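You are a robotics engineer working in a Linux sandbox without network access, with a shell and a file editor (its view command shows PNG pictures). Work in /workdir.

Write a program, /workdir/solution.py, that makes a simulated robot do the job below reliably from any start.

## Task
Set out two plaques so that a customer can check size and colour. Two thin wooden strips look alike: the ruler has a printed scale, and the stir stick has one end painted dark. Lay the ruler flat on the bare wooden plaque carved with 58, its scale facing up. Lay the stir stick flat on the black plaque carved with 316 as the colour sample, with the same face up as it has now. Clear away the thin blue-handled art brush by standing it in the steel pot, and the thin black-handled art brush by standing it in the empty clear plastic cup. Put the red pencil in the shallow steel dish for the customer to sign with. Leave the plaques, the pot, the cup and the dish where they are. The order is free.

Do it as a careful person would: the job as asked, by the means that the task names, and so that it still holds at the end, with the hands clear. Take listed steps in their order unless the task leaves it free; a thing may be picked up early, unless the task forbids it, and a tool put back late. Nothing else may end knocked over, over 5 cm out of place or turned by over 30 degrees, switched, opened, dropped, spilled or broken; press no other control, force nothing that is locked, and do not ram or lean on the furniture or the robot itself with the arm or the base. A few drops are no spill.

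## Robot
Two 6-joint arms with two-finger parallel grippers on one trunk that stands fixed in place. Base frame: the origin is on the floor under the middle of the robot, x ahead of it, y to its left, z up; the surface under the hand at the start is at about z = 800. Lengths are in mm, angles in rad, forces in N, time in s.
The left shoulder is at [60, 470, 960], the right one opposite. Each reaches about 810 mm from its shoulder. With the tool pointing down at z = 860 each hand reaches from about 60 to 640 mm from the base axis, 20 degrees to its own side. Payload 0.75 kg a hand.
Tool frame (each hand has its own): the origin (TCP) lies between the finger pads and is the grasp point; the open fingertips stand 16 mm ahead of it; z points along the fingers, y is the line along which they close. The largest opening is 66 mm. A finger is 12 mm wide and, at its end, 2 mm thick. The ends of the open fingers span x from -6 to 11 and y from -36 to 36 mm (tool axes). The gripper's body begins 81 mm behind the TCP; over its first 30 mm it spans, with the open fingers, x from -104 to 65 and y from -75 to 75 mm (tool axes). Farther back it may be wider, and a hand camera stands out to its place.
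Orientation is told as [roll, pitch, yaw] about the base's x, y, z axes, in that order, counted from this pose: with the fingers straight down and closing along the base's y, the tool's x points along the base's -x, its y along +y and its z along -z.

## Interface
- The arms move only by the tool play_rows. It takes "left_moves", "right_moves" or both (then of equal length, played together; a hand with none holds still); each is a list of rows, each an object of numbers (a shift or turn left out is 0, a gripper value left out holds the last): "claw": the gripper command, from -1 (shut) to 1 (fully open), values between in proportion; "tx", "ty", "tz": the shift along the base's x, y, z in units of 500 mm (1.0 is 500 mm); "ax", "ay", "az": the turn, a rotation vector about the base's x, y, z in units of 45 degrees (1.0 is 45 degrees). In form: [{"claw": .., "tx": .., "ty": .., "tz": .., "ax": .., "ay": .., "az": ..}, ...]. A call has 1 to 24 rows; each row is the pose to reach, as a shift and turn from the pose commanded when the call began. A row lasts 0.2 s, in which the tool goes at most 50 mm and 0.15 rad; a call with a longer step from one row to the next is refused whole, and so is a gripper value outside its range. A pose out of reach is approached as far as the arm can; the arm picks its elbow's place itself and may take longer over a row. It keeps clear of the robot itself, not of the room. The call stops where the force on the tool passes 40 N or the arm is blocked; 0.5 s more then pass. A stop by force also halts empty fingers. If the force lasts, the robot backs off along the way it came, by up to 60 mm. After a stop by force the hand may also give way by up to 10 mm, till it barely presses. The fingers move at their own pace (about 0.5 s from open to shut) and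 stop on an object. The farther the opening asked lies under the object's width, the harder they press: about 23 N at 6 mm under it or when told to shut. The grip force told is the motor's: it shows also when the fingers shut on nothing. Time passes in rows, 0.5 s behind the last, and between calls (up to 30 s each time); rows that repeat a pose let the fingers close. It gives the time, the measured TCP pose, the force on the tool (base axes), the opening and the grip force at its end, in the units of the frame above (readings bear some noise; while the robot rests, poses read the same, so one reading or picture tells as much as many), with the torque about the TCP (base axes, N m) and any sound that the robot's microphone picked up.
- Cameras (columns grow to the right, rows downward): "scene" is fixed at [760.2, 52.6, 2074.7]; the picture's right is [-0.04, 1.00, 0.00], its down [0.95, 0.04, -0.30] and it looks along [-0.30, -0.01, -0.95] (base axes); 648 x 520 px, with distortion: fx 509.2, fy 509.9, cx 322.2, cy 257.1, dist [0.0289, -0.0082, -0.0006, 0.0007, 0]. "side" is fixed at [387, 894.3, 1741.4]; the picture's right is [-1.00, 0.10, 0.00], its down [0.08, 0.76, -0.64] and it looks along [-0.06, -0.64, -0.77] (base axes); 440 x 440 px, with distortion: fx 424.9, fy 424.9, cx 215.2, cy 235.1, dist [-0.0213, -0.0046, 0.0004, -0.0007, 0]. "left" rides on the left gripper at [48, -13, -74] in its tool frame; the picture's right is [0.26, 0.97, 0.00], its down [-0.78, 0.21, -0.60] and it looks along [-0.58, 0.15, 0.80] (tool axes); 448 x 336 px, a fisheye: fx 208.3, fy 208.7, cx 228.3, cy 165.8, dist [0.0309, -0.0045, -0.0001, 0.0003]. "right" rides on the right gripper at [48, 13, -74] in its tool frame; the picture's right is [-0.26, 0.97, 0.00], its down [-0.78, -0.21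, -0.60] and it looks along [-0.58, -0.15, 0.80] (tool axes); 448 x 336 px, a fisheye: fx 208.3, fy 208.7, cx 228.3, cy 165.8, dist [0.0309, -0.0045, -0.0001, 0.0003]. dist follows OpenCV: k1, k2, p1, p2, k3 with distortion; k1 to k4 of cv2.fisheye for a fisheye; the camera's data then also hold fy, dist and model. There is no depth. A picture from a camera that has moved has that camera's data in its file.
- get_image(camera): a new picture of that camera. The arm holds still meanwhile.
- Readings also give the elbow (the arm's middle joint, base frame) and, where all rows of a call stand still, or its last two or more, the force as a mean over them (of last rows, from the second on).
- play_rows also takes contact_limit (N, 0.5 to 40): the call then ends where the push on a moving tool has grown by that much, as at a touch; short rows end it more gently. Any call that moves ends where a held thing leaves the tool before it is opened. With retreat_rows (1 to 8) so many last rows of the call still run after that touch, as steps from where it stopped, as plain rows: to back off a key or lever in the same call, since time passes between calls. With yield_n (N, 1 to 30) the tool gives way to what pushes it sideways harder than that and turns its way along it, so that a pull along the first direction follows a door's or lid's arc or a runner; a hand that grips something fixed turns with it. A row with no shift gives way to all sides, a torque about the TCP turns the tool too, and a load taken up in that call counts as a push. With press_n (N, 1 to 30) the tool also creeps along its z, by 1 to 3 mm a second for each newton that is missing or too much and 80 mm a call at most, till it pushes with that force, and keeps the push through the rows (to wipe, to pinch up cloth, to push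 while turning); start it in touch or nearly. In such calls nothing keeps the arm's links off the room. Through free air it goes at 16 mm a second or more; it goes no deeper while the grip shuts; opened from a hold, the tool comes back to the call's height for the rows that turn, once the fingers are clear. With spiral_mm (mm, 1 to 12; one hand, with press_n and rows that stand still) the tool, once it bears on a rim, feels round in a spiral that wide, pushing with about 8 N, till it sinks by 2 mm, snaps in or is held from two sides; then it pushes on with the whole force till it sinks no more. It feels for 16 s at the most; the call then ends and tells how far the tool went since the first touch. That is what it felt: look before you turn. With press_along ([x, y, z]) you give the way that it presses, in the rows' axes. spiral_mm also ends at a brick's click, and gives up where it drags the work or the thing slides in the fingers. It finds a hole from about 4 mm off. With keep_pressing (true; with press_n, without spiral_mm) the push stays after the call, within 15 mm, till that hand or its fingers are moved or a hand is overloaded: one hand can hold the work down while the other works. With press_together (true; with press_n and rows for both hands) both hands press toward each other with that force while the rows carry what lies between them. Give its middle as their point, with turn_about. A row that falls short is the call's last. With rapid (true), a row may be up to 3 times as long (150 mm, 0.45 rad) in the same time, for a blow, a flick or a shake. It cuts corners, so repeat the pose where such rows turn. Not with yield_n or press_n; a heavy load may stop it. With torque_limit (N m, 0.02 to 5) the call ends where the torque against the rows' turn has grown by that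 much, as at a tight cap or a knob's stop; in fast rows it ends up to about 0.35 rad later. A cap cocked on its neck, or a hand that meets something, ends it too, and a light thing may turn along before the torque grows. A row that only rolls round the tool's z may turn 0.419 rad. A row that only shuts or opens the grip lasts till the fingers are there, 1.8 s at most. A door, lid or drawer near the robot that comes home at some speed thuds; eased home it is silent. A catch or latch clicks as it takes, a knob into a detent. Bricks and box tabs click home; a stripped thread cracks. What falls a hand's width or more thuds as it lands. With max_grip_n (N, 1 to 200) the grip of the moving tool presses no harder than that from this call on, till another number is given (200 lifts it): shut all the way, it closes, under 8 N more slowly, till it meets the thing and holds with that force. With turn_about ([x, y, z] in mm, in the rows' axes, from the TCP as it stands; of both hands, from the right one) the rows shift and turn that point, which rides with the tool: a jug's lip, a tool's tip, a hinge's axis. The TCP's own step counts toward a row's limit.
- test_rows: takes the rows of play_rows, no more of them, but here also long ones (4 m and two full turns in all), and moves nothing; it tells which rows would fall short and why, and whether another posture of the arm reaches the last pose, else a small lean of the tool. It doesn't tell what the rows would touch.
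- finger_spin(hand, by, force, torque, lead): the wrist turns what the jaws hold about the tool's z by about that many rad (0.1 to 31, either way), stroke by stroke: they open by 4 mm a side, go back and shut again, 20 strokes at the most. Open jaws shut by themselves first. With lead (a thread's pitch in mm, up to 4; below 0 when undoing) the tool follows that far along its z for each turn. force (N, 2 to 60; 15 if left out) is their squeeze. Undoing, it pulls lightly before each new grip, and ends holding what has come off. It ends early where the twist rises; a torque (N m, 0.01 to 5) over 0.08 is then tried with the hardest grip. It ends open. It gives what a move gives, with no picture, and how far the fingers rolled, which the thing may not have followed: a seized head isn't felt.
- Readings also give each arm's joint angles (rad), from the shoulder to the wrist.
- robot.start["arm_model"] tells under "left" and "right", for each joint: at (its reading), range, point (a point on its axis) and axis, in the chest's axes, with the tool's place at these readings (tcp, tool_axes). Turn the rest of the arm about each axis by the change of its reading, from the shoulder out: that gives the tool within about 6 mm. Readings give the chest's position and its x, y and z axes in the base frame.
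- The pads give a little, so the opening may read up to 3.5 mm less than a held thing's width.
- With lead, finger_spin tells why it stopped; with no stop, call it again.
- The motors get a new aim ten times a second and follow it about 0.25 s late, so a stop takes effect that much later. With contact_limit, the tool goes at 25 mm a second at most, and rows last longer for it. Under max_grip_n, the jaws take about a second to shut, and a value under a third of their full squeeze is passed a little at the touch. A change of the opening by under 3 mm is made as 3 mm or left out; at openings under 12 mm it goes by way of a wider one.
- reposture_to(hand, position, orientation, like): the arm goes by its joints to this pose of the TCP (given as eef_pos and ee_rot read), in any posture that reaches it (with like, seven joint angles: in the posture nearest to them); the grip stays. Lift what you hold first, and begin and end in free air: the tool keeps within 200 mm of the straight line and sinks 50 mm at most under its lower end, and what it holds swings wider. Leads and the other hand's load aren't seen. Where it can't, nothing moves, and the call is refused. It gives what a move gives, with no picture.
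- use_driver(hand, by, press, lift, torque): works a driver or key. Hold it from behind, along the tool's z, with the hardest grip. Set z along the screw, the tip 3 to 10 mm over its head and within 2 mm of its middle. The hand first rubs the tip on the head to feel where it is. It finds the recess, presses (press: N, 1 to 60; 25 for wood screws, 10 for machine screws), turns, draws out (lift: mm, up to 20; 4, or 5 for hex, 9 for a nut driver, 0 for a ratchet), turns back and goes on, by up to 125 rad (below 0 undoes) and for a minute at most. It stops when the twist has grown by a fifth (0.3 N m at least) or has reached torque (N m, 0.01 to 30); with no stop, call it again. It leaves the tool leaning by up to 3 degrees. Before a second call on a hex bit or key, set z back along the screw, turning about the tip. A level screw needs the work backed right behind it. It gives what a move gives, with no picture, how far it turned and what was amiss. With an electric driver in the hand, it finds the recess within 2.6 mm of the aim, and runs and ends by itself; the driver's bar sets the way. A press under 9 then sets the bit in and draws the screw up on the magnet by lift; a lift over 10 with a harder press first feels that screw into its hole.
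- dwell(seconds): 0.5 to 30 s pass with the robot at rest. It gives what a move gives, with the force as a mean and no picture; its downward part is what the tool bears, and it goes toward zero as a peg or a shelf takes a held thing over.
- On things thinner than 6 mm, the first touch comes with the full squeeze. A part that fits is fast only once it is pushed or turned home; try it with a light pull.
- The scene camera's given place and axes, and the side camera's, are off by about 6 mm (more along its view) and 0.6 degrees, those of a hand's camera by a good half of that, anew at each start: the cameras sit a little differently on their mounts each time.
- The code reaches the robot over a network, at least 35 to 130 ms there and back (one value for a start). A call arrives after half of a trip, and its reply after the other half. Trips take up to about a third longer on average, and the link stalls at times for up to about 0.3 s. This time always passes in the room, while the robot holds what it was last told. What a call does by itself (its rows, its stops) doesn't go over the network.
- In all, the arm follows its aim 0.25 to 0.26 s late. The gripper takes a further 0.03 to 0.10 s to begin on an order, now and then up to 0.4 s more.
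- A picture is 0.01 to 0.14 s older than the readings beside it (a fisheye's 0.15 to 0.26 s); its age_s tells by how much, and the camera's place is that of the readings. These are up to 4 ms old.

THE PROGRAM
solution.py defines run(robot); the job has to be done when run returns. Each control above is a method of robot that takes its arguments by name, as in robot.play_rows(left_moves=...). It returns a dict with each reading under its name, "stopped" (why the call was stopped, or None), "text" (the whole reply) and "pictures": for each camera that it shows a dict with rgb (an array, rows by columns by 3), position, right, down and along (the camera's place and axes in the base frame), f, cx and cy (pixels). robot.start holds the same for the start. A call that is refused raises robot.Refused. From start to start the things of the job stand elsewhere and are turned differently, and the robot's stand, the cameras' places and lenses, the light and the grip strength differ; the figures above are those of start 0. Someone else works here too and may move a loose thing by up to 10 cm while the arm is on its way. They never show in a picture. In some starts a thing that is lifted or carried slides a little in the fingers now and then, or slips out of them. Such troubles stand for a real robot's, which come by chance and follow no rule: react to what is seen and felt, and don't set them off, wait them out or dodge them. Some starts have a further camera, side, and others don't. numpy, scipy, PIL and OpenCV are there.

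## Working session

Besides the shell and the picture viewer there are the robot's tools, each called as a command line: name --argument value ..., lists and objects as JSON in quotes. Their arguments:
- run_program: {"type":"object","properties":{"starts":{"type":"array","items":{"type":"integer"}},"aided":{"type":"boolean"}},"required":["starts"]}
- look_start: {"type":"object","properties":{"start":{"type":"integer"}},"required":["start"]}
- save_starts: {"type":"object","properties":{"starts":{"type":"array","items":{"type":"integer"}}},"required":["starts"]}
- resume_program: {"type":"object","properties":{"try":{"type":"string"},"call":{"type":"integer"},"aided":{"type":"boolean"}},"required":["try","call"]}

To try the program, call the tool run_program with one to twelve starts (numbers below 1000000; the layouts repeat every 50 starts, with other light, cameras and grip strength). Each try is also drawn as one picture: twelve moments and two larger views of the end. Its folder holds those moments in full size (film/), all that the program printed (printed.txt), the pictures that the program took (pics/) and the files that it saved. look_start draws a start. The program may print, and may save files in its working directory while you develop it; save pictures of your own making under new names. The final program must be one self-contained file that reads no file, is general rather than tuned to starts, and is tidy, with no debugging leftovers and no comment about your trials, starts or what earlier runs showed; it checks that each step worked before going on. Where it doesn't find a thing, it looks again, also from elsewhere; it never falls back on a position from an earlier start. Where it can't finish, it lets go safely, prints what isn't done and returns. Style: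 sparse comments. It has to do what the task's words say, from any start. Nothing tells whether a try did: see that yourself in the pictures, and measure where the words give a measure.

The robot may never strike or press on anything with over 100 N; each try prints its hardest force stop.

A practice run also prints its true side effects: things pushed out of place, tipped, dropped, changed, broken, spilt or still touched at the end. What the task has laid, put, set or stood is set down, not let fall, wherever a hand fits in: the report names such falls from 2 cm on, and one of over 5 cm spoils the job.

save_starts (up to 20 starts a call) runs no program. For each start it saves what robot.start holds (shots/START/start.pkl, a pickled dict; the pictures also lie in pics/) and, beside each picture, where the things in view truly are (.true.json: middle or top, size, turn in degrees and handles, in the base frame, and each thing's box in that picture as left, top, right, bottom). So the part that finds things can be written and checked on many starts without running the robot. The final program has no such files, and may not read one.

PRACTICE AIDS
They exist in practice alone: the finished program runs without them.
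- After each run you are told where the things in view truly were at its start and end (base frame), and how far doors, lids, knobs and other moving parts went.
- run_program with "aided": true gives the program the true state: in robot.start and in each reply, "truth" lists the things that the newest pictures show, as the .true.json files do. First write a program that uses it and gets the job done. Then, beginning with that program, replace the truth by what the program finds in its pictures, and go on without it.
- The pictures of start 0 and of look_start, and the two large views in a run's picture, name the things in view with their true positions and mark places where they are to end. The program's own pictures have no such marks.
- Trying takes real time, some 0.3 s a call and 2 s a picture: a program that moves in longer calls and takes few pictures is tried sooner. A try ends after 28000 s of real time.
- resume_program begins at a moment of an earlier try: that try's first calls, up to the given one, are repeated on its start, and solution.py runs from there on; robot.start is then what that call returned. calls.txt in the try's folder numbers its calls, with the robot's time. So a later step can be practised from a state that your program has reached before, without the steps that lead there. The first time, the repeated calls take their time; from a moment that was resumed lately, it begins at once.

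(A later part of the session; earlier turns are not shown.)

View /workdir/runs/036_start220/film.png

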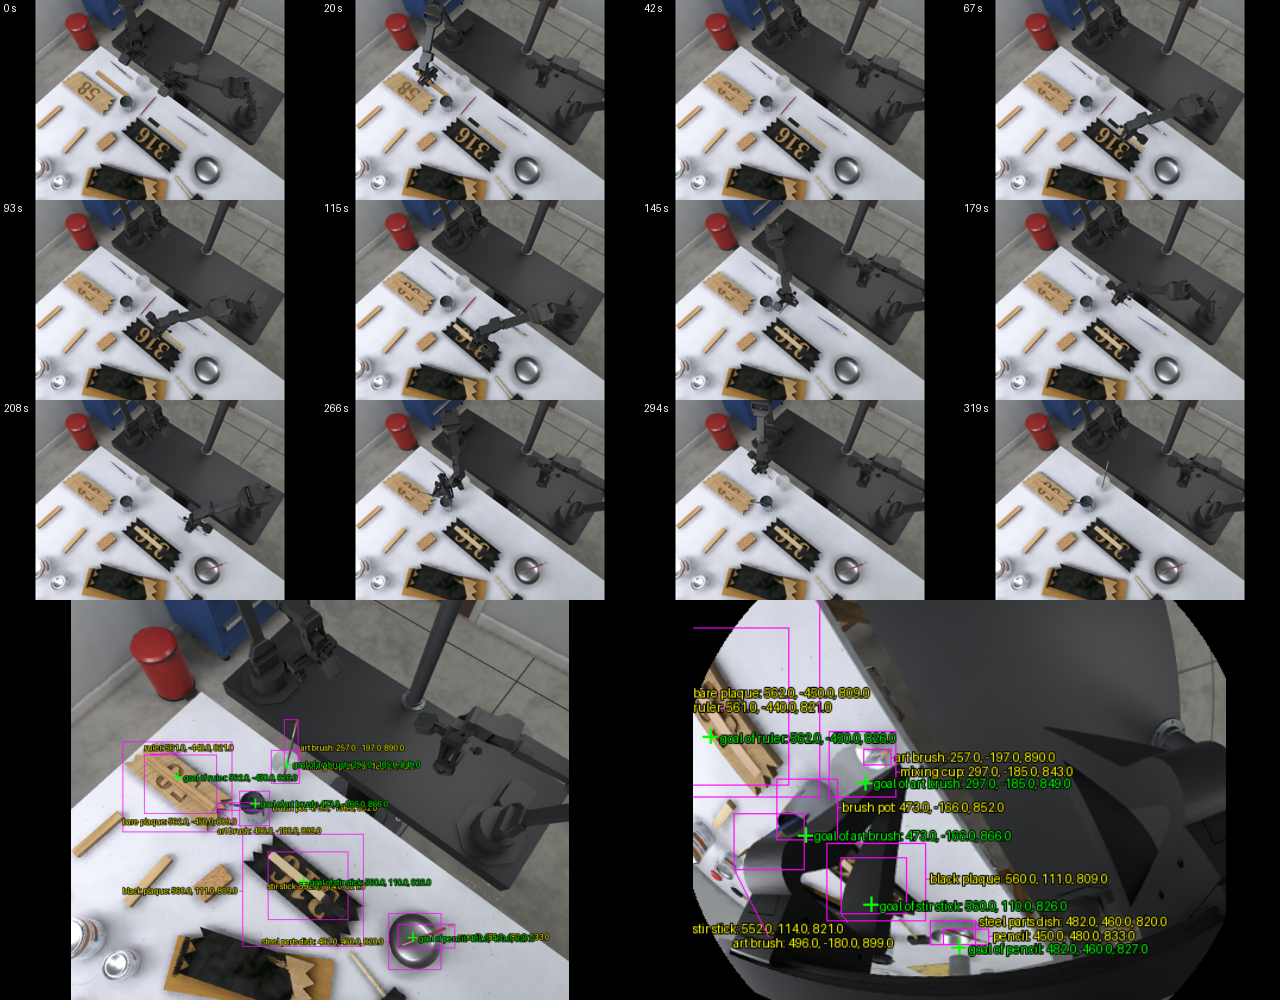

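```bash
cd /workdir; cat dev/m.py; ls runs/036_start220/pics | grep png | tr '\n' ' '
```

```text
import pickle,sys,cv2,numpy as np
st,calls,ims=pickle.load(open('/workdir/runs/'+sys.argv[1]+'/calls.pkl','rb')); out=[]
W=int(sys.argv[2])
for a in sys.argv[3:]:
    raw=a.endswith('r'); i=int(a.rstrip('r'))
    im=list(calls[i-1][2]['pictures'].values())[0]['rgb'][...,::-1] if raw or i not in ims else cv2.imdecode(ims[i],1)
    im=cv2.resize(im,(W,W*3//4),interpolation=cv2.INTER_AREA if im.shape[1]>W else cv2.INTER_CUBIC); cv2.putText(im,a,(4,16),0,.6,(0,255,255),2); out.append(im)
n=max(1,1344//W); out+=[out[0]*0]*(-len(out)%n)
cv2.imwrite('/workdir/view/h.png',np.vstack([np.hstack(out[i:i+n]) for i in range(0,len(out),n)]))
000_left.png 000_right.png 000_scene.png 000_side.png 004_scene.png 008_right.png 010_right.png 014_right.png 021_right.png 023_right.png 024_scene.png 033_scene.png 037_left.png 039_left.png 044_left.png 046_left.png 058_scene.png 061_left.png 067_left.png 071_left.png 079_left.png 083_left.png 084_scene.png 093_scene.png 095_right.png 099_right.png 106_right.png 108_right.png 116_scene.png 118_left.png 126_left.png 133_left.png 135_left.png 136_scene.png 139_left.png 140_scene.png 146_scene.png 149_left.png 154_left.png 160_left.png 164_left.png 172_scene.png 174_right.png 181_right.png 183_right.png 190_right.png 194_right.png 195_scene.png 197_right.png 198_scene.png 204_scene.png 207_right.png 210_right.png 217_right.png 220_right.png 221_scene.png 223_right.png 224_scene.png 231_scene.png 
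```

```bash
cd /workdir; python - <<'E'
import cv2,numpy as np
d='runs/036_start220/pics/'
names=['033_scene','046_left','058_scene','079_left','083_left','093_scene']
out=[]
for n in names:
    im=cv2.imread(d+n+'.png')
    if 'scene' in n: im=im[150:360,220:500]
    im=cv2.resize(im,(448,336),interpolation=cv2.INTER_CUBIC); cv2.putText(im,n,(4,16),0,.6,(0,255,255),2); out.append(im)
cv2.imwrite('view/s220.png',np.vstack([np.hstack(out[:3]),np.hstack(out[3:])]))
E
```

```text
(no output)
```

View /workdir/view/s220.png

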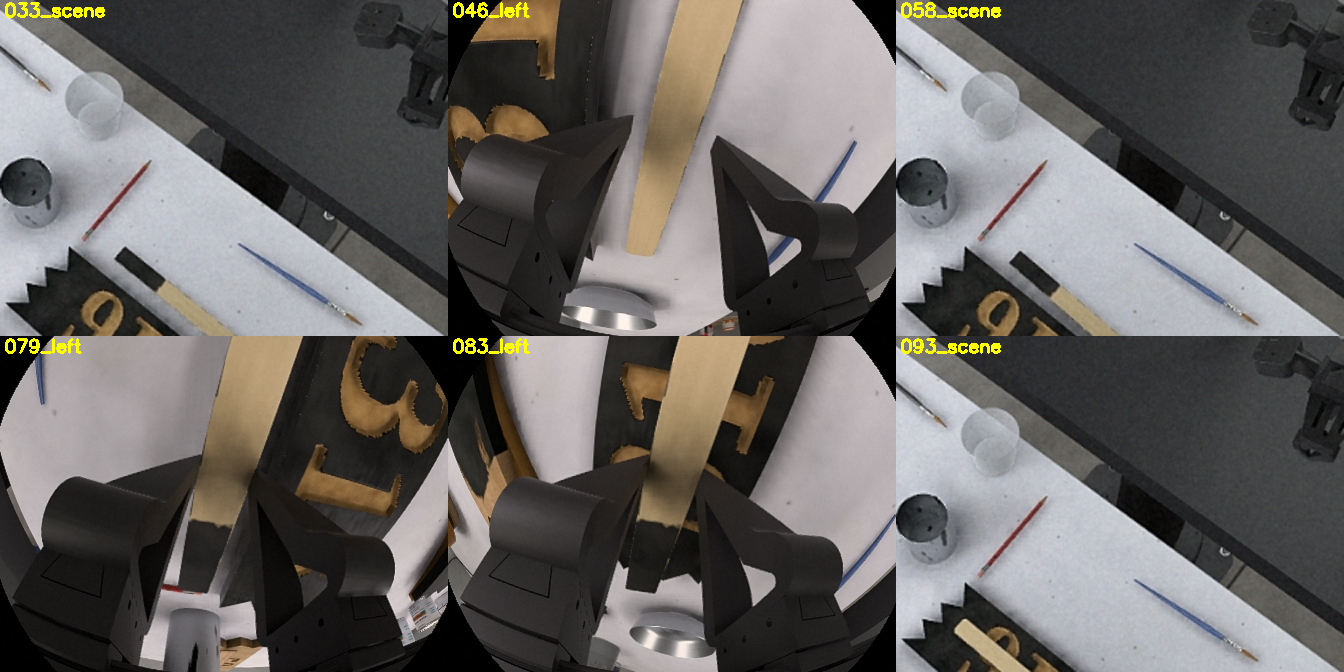

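run_program --starts '[225,226,227,228,229,230,231,232,233,234,235,236]' --aided false

```text
start 225: the program ran to its end; ended at 242 s after 150 calls; force stops 0; side effects: none; picture: runs/037_start225/film.png
truly, at the start (base frame, mm): ruler middle [493.0, -442.0, 801.0], turned 84.0 degrees; bare plaque middle [610.0, -350.0, 809.0], turned -90.0 degrees; stir stick middle [470.0, 140.0, 802.0], turned -90.0 degrees; black plaque middle [610.0, 111.0, 809.0], turned -90.0 degrees; art brush middle [392.0, 130.0, 805.0], turned -71.0 degrees; brush pot middle [500.0, -110.0, 852.0], turned -90.0 degrees; art brush middle [316.0, -421.0, 805.0], turned 87.0 degrees; mixing cup middle [363.0, -206.0, 843.0], turned 144.0 degrees; pencil middle [351.0, -104.0, 804.0], turned 177.0 degrees; steel parts dish middle [535.0, 416.0, 820.0], turned -73.0 degrees; right table drawer middle [511.0, -255.0, 701.0], slid to 0.0 (shut 0.0, open 320.0)
truly, at the end (base frame, mm): ruler middle [610.0, -348.0, 821.0], turned 90.0 degrees; bare plaque middle [610.0, -350.0, 809.0], turned -90.0 degrees; stir stick middle [603.0, 130.0, 821.0], turned -90.0 degrees; black plaque middle [610.0, 111.0, 809.0], turned -90.0 degrees; art brush middle [526.0, -116.0, 899.0], turned -13.0 degrees; brush pot middle [500.0, -110.0, 852.0], turned -90.0 degrees; art brush middle [322.0, -203.0, 890.0], turned 178.0 degrees; mixing cup middle [363.0, -206.0, 843.0], turned 144.0 degrees; pencil middle [513.0, 380.0, 834.0], turned -120.0 degrees; steel parts dish middle [535.0, 416.0, 820.0], turned -73.0 degrees
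truly, parts that move: right table drawer slides from 0 (shut) to 320 (open) mm: 0 at the start, 0 to 0 on the way, 0 at the end; middle table drawer slides from 0 (shut) to 320 (open) mm: 0 at the start, 0 to 0 on the way, 0 at the end

start 226: the program ran to its end; ended at 247 s after 156 calls; force stops 0; side effects: none; picture: runs/037_start226/film.png
truly, at the start (base frame, mm): ruler middle [500.0, -371.0, 801.0], turned -91.0 degrees; bare plaque middle [675.0, -394.0, 809.0], turned 100.0 degrees; stir stick middle [485.0, 129.0, 802.0], turned -103.0 degrees; black plaque middle [610.0, 111.0, 809.0], turned -90.0 degrees; art brush middle [363.0, 228.0, 805.0], turned 67.0 degrees; brush pot middle [483.0, -101.0, 852.0], turned -7.0 degrees; art brush middle [327.0, -409.0, 805.0], turned 109.0 degrees; mixing cup middle [387.0, -212.0, 843.0], turned 8.0 degrees; pencil middle [303.0, -133.0, 804.0], turned -85.0 degrees; steel parts dish middle [527.0, 445.0, 820.0], turned -33.0 degrees; right table drawer middle [511.0, -255.0, 701.0], slid to 0.0 (shut 0.0, open 320.0)
truly, at the end (base frame, mm): ruler middle [664.0, -394.0, 821.0], turned -80.0 degrees; bare plaque middle [675.0, -394.0, 809.0], turned 100.0 degrees; stir stick middle [593.0, 128.0, 821.0], turned -90.0 degrees; black plaque middle [610.0, 111.0, 809.0], turned -90.0 degrees; art brush middle [510.0, -105.0, 899.0], turned -9.0 degrees; brush pot middle [483.0, -101.0, 852.0], turned -7.0 degrees; art brush middle [349.0, -199.0, 890.0], turned 163.0 degrees; mixing cup middle [388.0, -212.0, 843.0], turned 8.0 degrees; pencil middle [499.0, 463.0, 832.0], turned -31.0 degrees; steel parts dish middle [527.0, 445.0, 820.0], turned -33.0 degrees
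truly, parts that move: right table drawer slides from 0 (shut) to 320 (open) mm: 0 at the start, 0 to 0 on the way, 0 at the end; middle table drawer slides from 0 (shut) to 320 (open) mm: 0 at the start, 0 to 0 on the way, 0 at the end
Trying again: the blue brush is not where it was.

start 227: the program ran to its end; ended at 183 s after 124 calls; force stops 0; side effects: none; picture: runs/037_start227/film.png
truly, at the start (base frame, mm): ruler middle [420.0, -320.0, 801.0], turned -90.0 degrees; bare plaque middle [560.0, -300.0, 809.0], turned -90.0 degrees; stir stick middle [420.0, 190.0, 802.0], turned -90.0 degrees; black plaque middle [560.0, 160.0, 809.0], turned -90.0 degrees; art brush middle [308.0, 299.0, 805.0], turned 63.0 degrees; brush pot middle [433.0, -34.0, 852.0], turned 0.0 degrees; art brush middle [380.0, -430.0, 805.0], turned -96.0 degrees; mixing cup middle [302.0, -114.0, 843.0], turned -46.0 degrees; pencil middle [365.0, 79.0, 804.0], turned -87.0 degrees; steel parts dish middle [422.0, 554.0, 820.0], turned -147.0 degrees
truly, at the end (base frame, mm): ruler middle [560.0, -304.0, 821.0], turned -90.0 degrees; bare plaque middle [560.0, -300.0, 809.0], turned -90.0 degrees; stir stick middle [549.0, 160.0, 821.0], turned -90.0 degrees; black plaque middle [560.0, 160.0, 809.0], turned -90.0 degrees; art brush middle [433.0, -60.0, 899.0], turned -90.0 degrees; brush pot middle [433.0, -34.0, 852.0], turned 0.0 degrees; art brush middle [320.0, -151.0, 891.0], turned -63.0 degrees; mixing cup middle [302.0, -114.0, 843.0], turned -46.0 degrees; pencil middle [390.0, 573.0, 833.0], turned -31.0 degrees; steel parts dish middle [422.0, 554.0, 820.0], turned -147.0 degrees

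start 228: the program ran to its end; ended at 196 s after 132 calls; force stops 0; side effects: none; picture: runs/037_start228/film.png
truly, at the start (base frame, mm): ruler middle [484.0, -335.0, 801.0], turned -101.0 degrees; bare plaque middle [714.0, -341.0, 809.0], turned -87.0 degrees; stir stick middle [476.0, 201.0, 802.0], turned -92.0 degrees; black plaque middle [610.0, 161.0, 809.0], turned -90.0 degrees; art brush middle [351.0, 264.0, 805.0], turned 127.0 degrees; brush pot middle [455.0, -64.0, 852.0], turned -91.0 degrees; art brush middle [320.0, -421.0, 805.0], turned 88.0 degrees; mixing cup middle [381.0, -171.0, 843.0], turned 176.0 degrees; pencil middle [382.0, 79.0, 804.0], turned -64.0 degrees; steel parts dish middle [520.0, 559.0, 820.0], turned 49.0 degrees; right table drawer middle [511.0, -205.0, 701.0], slid to 0.0 (shut 0.0, open 320.0)
truly, at the end (base frame, mm): ruler middle [685.0, -343.0, 821.0], turned -87.0 degrees; bare plaque middle [714.0, -341.0, 809.0], turned -87.0 degrees; stir stick middle [601.0, 186.0, 821.0], turned -90.0 degrees; black plaque middle [610.0, 161.0, 809.0], turned -90.0 degrees; art brush middle [476.0, -81.0, 899.0], turned -31.0 degrees; brush pot middle [455.0, -64.0, 852.0], turned -91.0 degrees; art brush middle [342.0, -162.0, 891.0], turned 166.0 degrees; mixing cup middle [382.0, -171.0, 843.0], turned 176.0 degrees; pencil middle [481.0, 560.0, 833.0], turned -1.0 degrees; steel parts dish middle [520.0, 559.0, 820.0], turned 49.0 degrees
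truly, parts that move: right table drawer slides from 0 (shut) to 320 (open) mm: 0 at the start, 0 to 0 on the way, 0 at the end; middle table drawer slides from 0 (shut) to 320 (open) mm: 0 at the start, 0 to 0 on the way, 0 at the end

start 229: the program ran to its end; ended at 196 s after 135 calls; force stops 1, the hardest at 40 N; side effects: none; picture: runs/037_start229/film.png
truly, at the start (base frame, mm): ruler middle [470.0, -320.0, 801.0], turned -90.0 degrees; bare plaque middle [614.0, -354.0, 809.0], turned 78.0 degrees; stir stick middle [470.0, 190.0, 802.0], turned -90.0 degrees; black plaque middle [596.0, 134.0, 809.0], turned 86.0 degrees; art brush middle [375.0, 351.0, 805.0], turned 76.0 degrees; brush pot middle [422.0, -24.0, 852.0], turned -166.0 degrees; art brush middle [389.0, -324.0, 805.0], turned -119.0 degrees; mixing cup middle [349.0, -146.0, 843.0], turned 175.0 degrees; pencil middle [360.0, 94.0, 804.0], turned -163.0 degrees; steel parts dish middle [524.0, 437.0, 820.0], turned 96.0 degrees; right table drawer middle [510.0, -205.0, 701.0], slid to 0.0 (shut 0.0, open 320.0)
truly, at the end (base frame, mm): ruler middle [613.0, -359.0, 821.0], turned -102.0 degrees; bare plaque middle [614.0, -354.0, 809.0], turned 78.0 degrees; stir stick middle [590.0, 155.0, 821.0], turned -94.0 degrees; black plaque middle [596.0, 134.0, 809.0], turned 86.0 degrees; art brush middle [448.0, -29.0, 899.0], turned -11.0 degrees; brush pot middle [422.0, -24.0, 852.0], turned -166.0 degrees; art brush middle [356.0, -187.0, 890.0], turned -78.0 degrees; mixing cup middle [349.0, -146.0, 843.0], turned 176.0 degrees; pencil middle [514.0, 400.0, 834.0], turned -105.0 degrees; steel parts dish middle [524.0, 437.0, 820.0], turned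 96.0 degrees
truly, parts that move: right table drawer slides from 0 (shut) to 320 (open) mm: 0 at the start, 0 to 0 on the way, 0 at the end; middle table drawer slides from 0 (shut) to 320 (open) mm: 0 at the start, 0 to 0 on the way, 0 at the end

start 230: the program ran to its end; ended at 239 s after 143 calls; force stops 0; side effects: none; picture: runs/037_start230/film.png
truly, at the start (base frame, mm): ruler middle [453.0, -545.0, 801.0], turned -95.0 degrees; bare plaque middle [625.0, -389.0, 809.0], turned 88.0 degrees; stir stick middle [470.0, 90.0, 802.0], turned -90.0 degrees; black plaque middle [610.0, 60.0, 809.0], turned -90.0 degrees; art brush middle [363.0, 175.0, 805.0], turned 82.0 degrees; brush pot middle [461.0, -121.0, 852.0], turned -100.0 degrees; art brush middle [331.0, -525.0, 805.0], turned 105.0 degrees; mixing cup middle [340.0, -263.0, 843.0], turned 128.0 degrees; pencil middle [357.0, -82.0, 804.0], turned -88.0 degrees; steel parts dish middle [379.0, 408.0, 820.0], turned -162.0 degrees
truly, at the end (base frame, mm): ruler middle [625.0, -388.0, 821.0], turned -92.0 degrees; bare plaque middle [625.0, -389.0, 809.0], turned 88.0 degrees; stir stick middle [602.0, 81.0, 821.0], turned -90.0 degrees; black plaque middle [610.0, 61.0, 809.0], turned -90.0 degrees; art brush middle [485.0, -133.0, 899.0], turned -25.0 degrees; brush pot middle [461.0, -121.0, 852.0], turned -100.0 degrees; art brush middle [301.0, -252.0, 891.0], turned 165.0 degrees; mixing cup middle [340.0, -263.0, 843.0], turned 128.0 degrees; pencil middle [354.0, 435.0, 833.0], turned -46.0 degrees; steel parts dish middle [379.0, 408.0, 820.0], turned -162.0 degrees
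truly, parts that move: right table drawer slides from 0 (shut) to 320 (open) mm: 0 at the start, 0 to 0 on the way, 0 at the end; middle table drawer slides from 0 (shut) to 320 (open) mm: 0 at the start, 0 to 0 on the way, 0 at the end

start 231: the program ran to its end; ended at 233 s after 155 calls; force stops 1, the hardest at 40 N; side effects: none; picture: runs/037_start231/film.png
truly, at the start (base frame, mm): ruler middle [420.0, -420.0, 801.0], turned -90.0 degrees; bare plaque middle [560.0, -400.0, 809.0], turned -90.0 degrees; stir stick middle [429.0, 56.0, 802.0], turned 78.0 degrees; black plaque middle [560.0, 60.0, 809.0], turned -90.0 degrees; art brush middle [347.0, 219.0, 805.0], turned -93.0 degrees; brush pot middle [450.0, -160.0, 852.0], turned -90.0 degrees; art brush middle [309.0, -541.0, 805.0], turned 125.0 degrees; mixing cup middle [315.0, -291.0, 843.0], turned -145.0 degrees; pencil middle [314.0, -42.0, 804.0], turned 97.0 degrees; steel parts dish middle [462.0, 369.0, 820.0], turned -178.0 degrees
truly, at the end (base frame, mm): ruler middle [560.0, -401.0, 821.0], turned -90.0 degrees; bare plaque middle [560.0, -400.0, 809.0], turned -90.0 degrees; stir stick middle [551.0, 79.0, 821.0], turned 90.0 degrees; black plaque middle [560.0, 61.0, 809.0], turned -90.0 degrees; art brush middle [470.0, -177.0, 899.0], turned -42.0 degrees; brush pot middle [450.0, -160.0, 852.0], turned -90.0 degrees; art brush middle [276.0, -280.0, 890.0], turned 164.0 degrees; mixing cup middle [316.0, -291.0, 843.0], turned -145.0 degrees; pencil middle [429.0, 384.0, 833.0], turned 150.0 degrees; steel parts dish middle [462.0, 369.0, 820.0], turned -178.0 degrees
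Trying again: the pencil is not where it was.

start 232: the program ran to its end; ended at 228 s after 150 calls; force stops 0; side effects: none; picture: runs/037_start232/film.png
truly, at the start (base frame, mm): ruler middle [457.0, -462.0, 801.0], turned -90.0 degrees; bare plaque middle [598.0, -464.0, 809.0], turned 90.0 degrees; stir stick middle [420.0, 90.0, 802.0], turned -90.0 degrees; black plaque middle [571.0, 65.0, 809.0], turned -91.0 degrees; art brush middle [307.0, 231.0, 805.0], turned 53.0 degrees; brush pot middle [434.0, -131.0, 852.0], turned 63.0 degrees; art brush middle [339.0, -528.0, 805.0], turned 99.0 degrees; mixing cup middle [286.0, -256.0, 843.0], turned -121.0 degrees; pencil middle [291.0, -91.0, 804.0], turned -120.0 degrees; steel parts dish middle [474.0, 444.0, 820.0], turned 8.0 degrees
truly, at the end (base frame, mm): ruler middle [597.0, -465.0, 821.0], turned -90.0 degrees; bare plaque middle [598.0, -464.0, 809.0], turned 90.0 degrees; stir stick middle [563.0, 88.0, 821.0], turned -91.0 degrees; black plaque middle [571.0, 65.0, 809.0], turned -91.0 degrees; art brush middle [457.0, -145.0, 899.0], turned -31.0 degrees; brush pot middle [434.0, -131.0, 852.0], turned 62.0 degrees; art brush middle [246.0, -257.0, 890.0], turned -177.0 degrees; mixing cup middle [287.0, -256.0, 843.0], turned -121.0 degrees; pencil middle [454.0, 479.0, 834.0], turned -60.0 degrees; steel parts dish middle [474.0, 444.0, 820.0], turned 8.0 degrees

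start 233: the program ran to its end; ended at 192 s after 125 calls; force stops 0; side effects: none; picture: runs/037_start233/film.png
truly, at the start (base frame, mm): ruler middle [431.0, -362.0, 801.0], turned -84.0 degrees; bare plaque middle [587.0, -456.0, 809.0], turned -82.0 degrees; stir stick middle [429.0, 170.0, 802.0], turned -94.0 degrees; black plaque middle [560.0, 110.0, 809.0], turned -90.0 degrees; art brush middle [317.0, 147.0, 805.0], turned -99.0 degrees; brush pot middle [490.0, -153.0, 852.0], turned -93.0 degrees; art brush middle [334.0, -490.0, 805.0], turned 66.0 degrees; mixing cup middle [300.0, -215.0, 843.0], turned -34.0 degrees; pencil middle [309.0, -24.0, 804.0], turned -151.0 degrees; steel parts dish middle [420.0, 463.0, 820.0], turned 48.0 degrees
truly, at the end (base frame, mm): ruler middle [586.0, -455.0, 821.0], turned -83.0 degrees; bare plaque middle [587.0, -456.0, 809.0], turned -82.0 degrees; stir stick middle [551.0, 111.0, 821.0], turned -90.0 degrees; black plaque middle [560.0, 110.0, 809.0], turned -90.0 degrees; art brush middle [516.0, -151.0, 899.0], turned 3.0 degrees; brush pot middle [490.0, -153.0, 852.0], turned -93.0 degrees; art brush middle [259.0, -213.0, 890.0], turned 179.0 degrees; mixing cup middle [301.0, -215.0, 843.0], turned -34.0 degrees; pencil middle [431.0, 502.0, 834.0], turned -106.0 degrees; steel parts dish middle [420.0, 463.0, 820.0], turned 48.0 degrees

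start 234: the program ran to its end; ended at 211 s after 142 calls; force stops 0; side effects: none; picture: runs/037_start234/film.png
truly, at the start (base frame, mm): ruler middle [420.0, -370.0, 801.0], turned -90.0 degrees; bare plaque middle [632.0, -386.0, 809.0], turned 84.0 degrees; stir stick middle [387.0, 143.0, 802.0], turned -90.0 degrees; black plaque middle [560.0, 111.0, 809.0], turned -90.0 degrees; art brush middle [312.0, 224.0, 805.0], turned 108.0 degrees; brush pot middle [489.0, -161.0, 852.0], turned 178.0 degrees; art brush middle [298.0, -478.0, 805.0], turned -120.0 degrees; mixing cup middle [300.0, -211.0, 843.0], turned 137.0 degrees; pencil middle [320.0, -44.0, 804.0], turned -74.0 degrees; steel parts dish middle [392.0, 451.0, 820.0], turned -166.0 degrees
truly, at the end (base frame, mm): ruler middle [621.0, -389.0, 821.0], turned -97.0 degrees; bare plaque middle [632.0, -386.0, 809.0], turned 84.0 degrees; stir stick middle [561.0, 131.0, 821.0], turned -90.0 degrees; black plaque middle [560.0, 111.0, 809.0], turned -90.0 degrees; art brush middle [513.0, -173.0, 899.0], turned -28.0 degrees; brush pot middle [489.0, -161.0, 852.0], turned 178.0 degrees; art brush middle [312.0, -250.0, 890.0], turned -74.0 degrees; mixing cup middle [300.0, -211.0, 843.0], turned 137.0 degrees; pencil middle [354.0, 459.0, 833.0], turned -15.0 degrees; steel parts dish middle [392.0, 451.0, 820.0], turned -166.0 degrees

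start 235: the program ran to its end; ended at 286 s after 188 calls; force stops 0; side effects: none; picture: runs/037_start235/film.png
truly, at the start (base frame, mm): ruler middle [420.0, -370.0, 801.0], turned -90.0 degrees; bare plaque middle [592.0, -417.0, 809.0], turned 114.0 degrees; stir stick middle [430.0, 115.0, 802.0], turned -89.0 degrees; black plaque middle [560.0, 110.0, 809.0], turned -90.0 degrees; art brush middle [290.0, 238.0, 805.0], turned 117.0 degrees; brush pot middle [450.0, -110.0, 852.0], turned -90.0 degrees; art brush middle [350.0, -488.0, 805.0], turned -114.0 degrees; mixing cup middle [278.0, -202.0, 843.0], turned 98.0 degrees; pencil middle [312.0, -34.0, 804.0], turned 50.0 degrees; steel parts dish middle [410.0, 449.0, 820.0], turned 166.0 degrees
truly, at the end (base frame, mm): ruler middle [592.0, -418.0, 822.0], turned -66.0 degrees; bare plaque middle [592.0, -417.0, 809.0], turned 114.0 degrees; stir stick middle [552.0, 111.0, 821.0], turned -90.0 degrees; black plaque middle [560.0, 110.0, 809.0], turned -90.0 degrees; art brush middle [471.0, -125.0, 899.0], turned -30.0 degrees; brush pot middle [449.0, -110.0, 852.0], turned -90.0 degrees; art brush middle [285.0, -243.0, 890.0], turned -78.0 degrees; mixing cup middle [278.0, -202.0, 843.0], turned 98.0 degrees; pencil middle [380.0, 474.0, 834.0], turned 137.0 degrees; steel parts dish middle [410.0, 449.0, 820.0], turned 166.0 degrees
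Trying again: the pencil has shifted in the fingers.
Trying again: the blue brush is not where it was.

start 236: the program ran to its end; ended at 233 s after 152 calls; force stops 0; side effects: none; picture: runs/037_start236/film.png
truly, at the start (base frame, mm): ruler middle [480.0, -497.0, 801.0], turned -103.0 degrees; bare plaque middle [610.0, -350.0, 809.0], turned -90.0 degrees; stir stick middle [469.0, 95.0, 802.0], turned 71.0 degrees; black plaque middle [610.0, 110.0, 809.0], turned -90.0 degrees; art brush middle [429.0, 340.0, 805.0], turned -153.0 degrees; brush pot middle [500.0, -110.0, 852.0], turned -90.0 degrees; art brush middle [329.0, -480.0, 805.0], turned 98.0 degrees; mixing cup middle [380.0, -190.0, 843.0], turned -90.0 degrees; pencil middle [311.0, -45.0, 804.0], turned 99.0 degrees; steel parts dish middle [504.0, 514.0, 820.0], turned -90.0 degrees
truly, at the end (base frame, mm): ruler middle [611.0, -347.0, 821.0], turned -90.0 degrees; bare plaque middle [610.0, -350.0, 809.0], turned -90.0 degrees; stir stick middle [604.0, 133.0, 821.0], turned 90.0 degrees; black plaque middle [610.0, 110.0, 809.0], turned -90.0 degrees; art brush middle [526.0, -116.0, 899.0], turned -13.0 degrees; brush pot middle [500.0, -110.0, 852.0], turned -90.0 degrees; art brush middle [340.0, -181.0, 890.0], turned 167.0 degrees; mixing cup middle [380.0, -190.0, 843.0], turned -90.0 degrees; pencil middle [469.0, 523.0, 833.0], turned 166.0 degrees; steel parts dish middle [504.0, 514.0, 820.0], turned -90.0 degrees
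truly, parts that move: right table drawer slides from 0 (shut) to 320 (open) mm: 0 at the start, 0 to 0 on the way, 0 at the end; middle table drawer slides from 0 (shut) to 320 (open) mm: 0 at the start, 0 to 0 on the way, 0 at the end
```

run_program --starts '[40,41,42,43,44,45,46,47,48,49]' --aided false

```text
start 40: the program ran to its end; ended at 243 s after 153 calls; force stops 1, the hardest at 40 N; side effects: none; picture: runs/038_start40/film.png
truly, at the start (base frame, mm): ruler middle [470.0, -370.0, 801.0], turned -90.0 degrees; bare plaque middle [585.0, -373.0, 809.0], turned 88.0 degrees; stir stick middle [470.0, 140.0, 802.0], turned -90.0 degrees; black plaque middle [610.0, 111.0, 809.0], turned -90.0 degrees; art brush middle [323.0, 330.0, 805.0], turned -87.0 degrees; brush pot middle [485.0, -64.0, 852.0], turned 176.0 degrees; art brush middle [302.0, -489.0, 805.0], turned 90.0 degrees; mixing cup middle [365.0, -195.0, 843.0], turned 119.0 degrees; pencil middle [385.0, 136.0, 804.0], turned 73.0 degrees; steel parts dish middle [517.0, 448.0, 820.0], turned 13.0 degrees
truly, at the end (base frame, mm): ruler middle [585.0, -369.0, 821.0], turned -92.0 degrees; bare plaque middle [585.0, -373.0, 809.0], turned 88.0 degrees; stir stick middle [601.0, 132.0, 821.0], turned -90.0 degrees; black plaque middle [610.0, 111.0, 809.0], turned -90.0 degrees; art brush middle [492.0, -89.0, 899.0], turned -77.0 degrees; brush pot middle [485.0, -64.0, 852.0], turned 176.0 degrees; art brush middle [330.0, -174.0, 890.0], turned 149.0 degrees; mixing cup middle [365.0, -195.0, 843.0], turned 119.0 degrees; pencil middle [505.0, 486.0, 834.0], turned 105.0 degrees; steel parts dish middle [517.0, 448.0, 820.0], turned 13.0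 degrees
truly, parts that move: right table drawer slides from 0 (shut) to 320 (open) mm: 0 at the start, 0 to 0 on the way, 0 at the end; middle table drawer slides from 0 (shut) to 320 (open) mm: 0 at the start, 0 to 0 on the way, 0 at the end
Trying again: the ruler slipped out of the fingers.

start 41: the program ran to its end; ended at 234 s after 148 calls; force stops 0; side effects: none; picture: runs/038_start41/film.png
truly, at the start (base frame, mm): ruler middle [370.0, -497.0, 801.0], turned -89.0 degrees; bare plaque middle [478.0, -447.0, 809.0], turned 91.0 degrees; stir stick middle [381.0, 71.0, 802.0], turned -86.0 degrees; black plaque middle [510.0, 60.0, 809.0], turned -90.0 degrees; art brush middle [272.0, 261.0, 805.0], turned -109.0 degrees; brush pot middle [330.0, -144.0, 852.0], turned 101.0 degrees; art brush middle [291.0, -486.0, 805.0], turned 93.0 degrees; mixing cup middle [258.0, -271.0, 843.0], turned 72.0 degrees; pencil middle [248.0, 39.0, 804.0], turned 82.0 degrees; steel parts dish middle [412.0, 372.0, 820.0], turned 101.0 degrees; wide foam brush head middle [608.0, 459.0, 812.0]; wide foam brush middle [590.0, 378.0, 808.0], turned 78.0 degrees; rinsing tub middle [575.0, 745.0, 847.0], turned -90.0 degrees
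truly, at the end (base frame, mm): ruler middle [479.0, -455.0, 821.0], turned -89.0 degrees; bare plaque middle [480.0, -447.0, 809.0], turned 91.0 degrees; stir stick middle [512.0, 77.0, 821.0], turned -90.0 degrees; black plaque middle [510.0, 60.0, 809.0], turned -90.0 degrees; art brush middle [333.0, -170.0, 899.0], turned -90.0 degrees; brush pot middle [330.0, -144.0, 852.0], turned 101.0 degrees; art brush middle [248.0, -231.0, 890.0], turned 104.0 degrees; mixing cup middle [258.0, -271.0, 843.0], turned 72.0 degrees; pencil middle [387.0, 402.0, 834.0], turned 135.0 degrees; steel parts dish middle [412.0, 372.0, 820.0], turned 101.0 degrees
Trying again: the ruler slipped out of the fingers.
Trying again: the blue brush is not where it was.

start 42: the program ran to its end; ended at 265 s after 161 calls; force stops 0; side effects: none; picture: runs/038_start42/film.png
truly, at the start (base frame, mm): ruler middle [370.0, -320.0, 801.0], turned -90.0 degrees; bare plaque middle [510.0, -300.0, 809.0], turned -90.0 degrees; stir stick middle [391.0, 151.0, 802.0], turned -93.0 degrees; black plaque middle [510.0, 160.0, 809.0], turned -90.0 degrees; art brush middle [232.0, 305.0, 805.0], turned -87.0 degrees; brush pot middle [400.0, -60.0, 852.0], turned -90.0 degrees; art brush middle [284.0, -449.0, 805.0], turned 122.0 degrees; mixing cup middle [243.0, -118.0, 843.0], turned -11.0 degrees; pencil middle [285.0, 80.0, 804.0], turned 129.0 degrees; steel parts dish middle [418.0, 603.0, 820.0], turned 121.0 degrees
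truly, at the end (base frame, mm): ruler middle [510.0, -306.0, 821.0], turned -90.0 degrees; bare plaque middle [510.0, -300.0, 809.0], turned -90.0 degrees; stir stick middle [512.0, 160.0, 821.0], turned -90.0 degrees; black plaque middle [510.0, 160.0, 809.0], turned -90.0 degrees; art brush middle [400.0, -87.0, 899.0], turned -89.0 degrees; brush pot middle [400.0, -60.0, 852.0], turned -90.0 degrees; art brush middle [207.0, -98.0, 890.0], turned 148.0 degrees; mixing cup middle [243.0, -118.0, 843.0], turned -11.0 degrees; pencil middle [383.0, 583.0, 834.0], turned -150.0 degrees; steel parts dish middle [418.0, 603.0, 820.0], turned 121.0 degrees
Trying again: the ruler slipped out of the fingers.

start 43: the program ran to its end; ended at 220 s after 143 calls; force stops 0; side effects: none; picture: runs/038_start43/film.png
truly, at the start (base frame, mm): ruler middle [370.0, -320.0, 801.0], turned -90.0 degrees; bare plaque middle [505.0, -349.0, 809.0], turned -78.0 degrees; stir stick middle [341.0, 244.0, 802.0], turned 68.0 degrees; black plaque middle [510.0, 160.0, 809.0], turned -90.0 degrees; art brush middle [215.0, 324.0, 805.0], turned -87.0 degrees; brush pot middle [374.0, -31.0, 852.0], turned 55.0 degrees; art brush middle [229.0, -444.0, 805.0], turned 85.0 degrees; mixing cup middle [264.0, -170.0, 843.0], turned 42.0 degrees; pencil middle [230.0, 109.0, 804.0], turned -88.0 degrees; steel parts dish middle [363.0, 520.0, 820.0], turned 33.0 degrees
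truly, at the end (base frame, mm): ruler middle [505.0, -347.0, 821.0], turned -78.0 degrees; bare plaque middle [505.0, -349.0, 809.0], turned -78.0 degrees; stir stick middle [510.0, 159.0, 821.0], turned 90.0 degrees; black plaque middle [510.0, 160.0, 809.0], turned -90.0 degrees; art brush middle [370.0, -57.0, 899.0], turned -101.0 degrees; brush pot middle [374.0, -31.0, 852.0], turned 55.0 degrees; art brush middle [233.0, -198.0, 890.0], turned -136.0 degrees; mixing cup middle [264.0, -170.0, 843.0], turned 42.0 degrees; pencil middle [325.0, 530.0, 833.0], turned -16.0 degrees; steel parts dish middle [363.0, 520.0, 820.0], turned 33.0 degrees

start 44: the program ran to its end; ended at 201 s after 138 calls; force stops 0; side effects: none; picture: runs/038_start44/film.png
truly, at the start (base frame, mm): ruler middle [420.0, -420.0, 801.0], turned -90.0 degrees; bare plaque middle [596.0, -433.0, 809.0], turned -68.0 degrees; stir stick middle [391.0, 67.0, 802.0], turned 84.0 degrees; black plaque middle [560.0, 60.0, 809.0], turned -90.0 degrees; art brush middle [295.0, 223.0, 805.0], turned -110.0 degrees; brush pot middle [450.0, -160.0, 852.0], turned -90.0 degrees; art brush middle [320.0, -512.0, 805.0], turned 132.0 degrees; mixing cup middle [303.0, -256.0, 843.0], turned 167.0 degrees; pencil middle [277.0, -3.0, 804.0], turned 91.0 degrees; steel parts dish middle [431.0, 438.0, 820.0], turned -168.0 degrees
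truly, at the end (base frame, mm): ruler middle [596.0, -431.0, 821.0], turned -68.0 degrees; bare plaque middle [596.0, -433.0, 809.0], turned -68.0 degrees; stir stick middle [551.0, 78.0, 821.0], turned 90.0 degrees; black plaque middle [560.0, 61.0, 809.0], turned -90.0 degrees; art brush middle [468.0, -179.0, 899.0], turned -43.0 degrees; brush pot middle [450.0, -160.0, 852.0], turned -90.0 degrees; art brush middle [262.0, -257.0, 891.0], turned 180.0 degrees; mixing cup middle [303.0, -256.0, 843.0], turned 167.0 degrees; pencil middle [406.0, 452.0, 832.0], turned 149.0 degrees; steel parts dish middle [431.0, 438.0, 820.0], turned -168.0 degrees

start 45: the program ran to its end; ended at 225 s after 143 calls; force stops 0; side effects: none; picture: runs/038_start45/film.png
truly, at the start (base frame, mm): ruler middle [404.0, -449.0, 801.0], turned -93.0 degrees; bare plaque middle [603.0, -391.0, 809.0], turned 91.0 degrees; stir stick middle [428.0, 158.0, 802.0], turned 95.0 degrees; black plaque middle [536.0, 77.0, 809.0], turned 94.0 degrees; art brush middle [277.0, 241.0, 805.0], turned -109.0 degrees; brush pot middle [375.0, -64.0, 852.0], turned -22.0 degrees; art brush middle [283.0, -455.0, 805.0], turned 92.0 degrees; mixing cup middle [296.0, -219.0, 843.0], turned 50.0 degrees; pencil middle [306.0, 67.0, 804.0], turned 162.0 degrees; steel parts dish middle [479.0, 460.0, 820.0], turned -85.0 degrees
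truly, at the end (base frame, mm): ruler middle [603.0, -393.0, 821.0], turned -89.0 degrees; bare plaque middle [603.0, -391.0, 809.0], turned 91.0 degrees; stir stick middle [537.0, 129.0, 821.0], turned 94.0 degrees; black plaque middle [540.0, 77.0, 809.0], turned 94.0 degrees; art brush middle [377.0, -90.0, 899.0], turned -90.0 degrees; brush pot middle [375.0, -64.0, 852.0], turned -22.0 degrees; art brush middle [256.0, -218.0, 890.0], turned 180.0 degrees; mixing cup middle [297.0, -219.0, 843.0], turned 50.0 degrees; pencil middle [457.0, 438.0, 832.0], turned -135.0 degrees; steel parts dish middle [479.0, 460.0, 820.0], turned -85.0 degrees
Trying again: the stir stick slipped out of the fingers.

start 46: the program ran to its end; ended at 187 s after 124 calls; force stops 0; side effects: none; picture: runs/038_start46/film.png
truly, at the start (base frame, mm): ruler middle [370.0, -370.0, 801.0], turned -90.0 degrees; bare plaque middle [545.0, -391.0, 809.0], turned -111.0 degrees; stir stick middle [375.0, 229.0, 802.0], turned 104.0 degrees; black plaque middle [510.0, 111.0, 809.0], turned -90.0 degrees; art brush middle [282.0, 206.0, 805.0], turned -88.0 degrees; brush pot middle [357.0, -60.0, 852.0], turned -160.0 degrees; art brush middle [255.0, -395.0, 805.0], turned -133.0 degrees; mixing cup middle [264.0, -208.0, 843.0], turned -33.0 degrees; pencil middle [247.0, 85.0, 804.0], turned -93.0 degrees; steel parts dish middle [401.0, 529.0, 820.0], turned -6.0 degrees
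truly, at the end (base frame, mm): ruler middle [545.0, -392.0, 821.0], turned -112.0 degrees; bare plaque middle [545.0, -391.0, 809.0], turned -112.0 degrees; stir stick middle [501.0, 114.0, 821.0], turned 90.0 degrees; black plaque middle [510.0, 111.0, 809.0], turned -90.0 degrees; art brush middle [360.0, -86.0, 899.0], turned -86.0 degrees; brush pot middle [357.0, -60.0, 852.0], turned -160.0 degrees; art brush middle [274.0, -247.0, 890.0], turned -78.0 degrees; mixing cup middle [264.0, -207.0, 843.0], turned -33.0 degrees; pencil middle [369.0, 548.0, 833.0], turned -31.0 degrees; steel parts dish middle [401.0, 529.0, 820.0], turned -6.0 degrees

start 47: the program ran to its end; ended at 219 s after 139 calls; force stops 0; side effects: none; picture: runs/038_start47/film.png
truly, at the start (base frame, mm): ruler middle [420.0, -420.0, 801.0], turned -90.0 degrees; bare plaque middle [639.0, -490.0, 809.0], turned 82.0 degrees; stir stick middle [450.0, 101.0, 802.0], turned -84.0 degrees; black plaque middle [560.0, 61.0, 809.0], turned -90.0 degrees; art brush middle [271.0, 235.0, 805.0], turned 94.0 degrees; brush pot middle [386.0, -121.0, 852.0], turned -110.0 degrees; art brush middle [354.0, -433.0, 805.0], turned 113.0 degrees; mixing cup middle [321.0, -239.0, 843.0], turned -9.0 degrees; pencil middle [320.0, 22.0, 804.0], turned 151.0 degrees; steel parts dish middle [454.0, 500.0, 820.0], turned 159.0 degrees
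truly, at the end (base frame, mm): ruler middle [629.0, -492.0, 821.0], turned -98.0 degrees; bare plaque middle [639.0, -490.0, 809.0], turned 82.0 degrees; stir stick middle [553.0, 78.0, 821.0], turned -90.0 degrees; black plaque middle [560.0, 61.0, 809.0], turned -90.0 degrees; art brush middle [408.0, -136.0, 899.0], turned -32.0 degrees; brush pot middle [386.0, -121.0, 852.0], turned -110.0 degrees; art brush middle [281.0, -234.0, 890.0], turned 171.0 degrees; mixing cup middle [322.0, -239.0, 843.0], turned -9.0 degrees; pencil middle [427.0, 483.0, 832.0], turned -150.0 degrees; steel parts dish middle [454.0, 500.0, 820.0], turned 159.0 degrees

start 48: the program ran to its end; ended at 194 s after 128 calls; force stops 0; side effects: none; picture: runs/038_start48/film.png
truly, at the start (base frame, mm): ruler middle [420.0, -370.0, 801.0], turned -90.0 degrees; bare plaque middle [560.0, -350.0, 809.0], turned -90.0 degrees; stir stick middle [420.0, 140.0, 802.0], turned -90.0 degrees; black plaque middle [560.0, 111.0, 809.0], turned -90.0 degrees; art brush middle [308.0, 286.0, 805.0], turned -115.0 degrees; brush pot middle [404.0, -74.0, 852.0], turned 71.0 degrees; art brush middle [333.0, -465.0, 805.0], turned 98.0 degrees; mixing cup middle [306.0, -193.0, 843.0], turned -99.0 degrees; pencil middle [319.0, 97.0, 804.0], turned 55.0 degrees; steel parts dish middle [460.0, 415.0, 820.0], turned -177.0 degrees
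truly, at the end (base frame, mm): ruler middle [561.0, -350.0, 822.0], turned -90.0 degrees; bare plaque middle [560.0, -350.0, 809.0], turned -90.0 degrees; stir stick middle [551.0, 116.0, 821.0], turned -90.0 degrees; black plaque middle [560.0, 111.0, 809.0], turned -90.0 degrees; art brush middle [406.0, -100.0, 899.0], turned -89.0 degrees; brush pot middle [404.0, -74.0, 852.0], turned 71.0 degrees; art brush middle [318.0, -233.0, 890.0], turned -73.0 degrees; mixing cup middle [306.0, -193.0, 843.0], turned -99.0 degrees; pencil middle [460.0, 456.0, 834.0], turned 90.0 degrees; steel parts dish middle [460.0, 415.0, 820.0], turned -177.0 degrees

start 49: the program ran to its end; ended at 202 s after 129 calls; force stops 0; side effects: none; picture: runs/038_start49/film.png
truly, at the start (base frame, mm): ruler middle [416.0, -385.0, 801.0], turned 82.0 degrees; bare plaque middle [560.0, -400.0, 809.0], turned -90.0 degrees; stir stick middle [461.0, 61.0, 802.0], turned -92.0 degrees; black plaque middle [560.0, 61.0, 809.0], turned -90.0 degrees; art brush middle [341.0, 250.0, 805.0], turned -134.0 degrees; brush pot middle [379.0, -71.0, 852.0], turned -34.0 degrees; art brush middle [290.0, -447.0, 805.0], turned 123.0 degrees; mixing cup middle [290.0, -244.0, 843.0], turned 120.0 degrees; pencil middle [269.0, -58.0, 804.0], turned 69.0 degrees; steel parts dish middle [449.0, 427.0, 820.0], turned -3.0 degrees
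truly, at the end (base frame, mm): ruler middle [560.0, -401.0, 821.0], turned 90.0 degrees; bare plaque middle [560.0, -400.0, 809.0], turned -90.0 degrees; stir stick middle [549.0, 76.0, 821.0], turned -90.0 degrees; black plaque middle [560.0, 61.0, 809.0], turned -90.0 degrees; art brush middle [381.0, -97.0, 899.0], turned -86.0 degrees; brush pot middle [379.0, -71.0, 852.0], turned -34.0 degrees; art brush middle [256.0, -222.0, 890.0], turned 147.0 degrees; mixing cup middle [291.0, -244.0, 843.0], turned 120.0 degrees; pencil middle [426.0, 462.0, 834.0], turned 120.0 degrees; steel parts dish middle [449.0, 427.0, 820.0], turned -3.0 degrees
```

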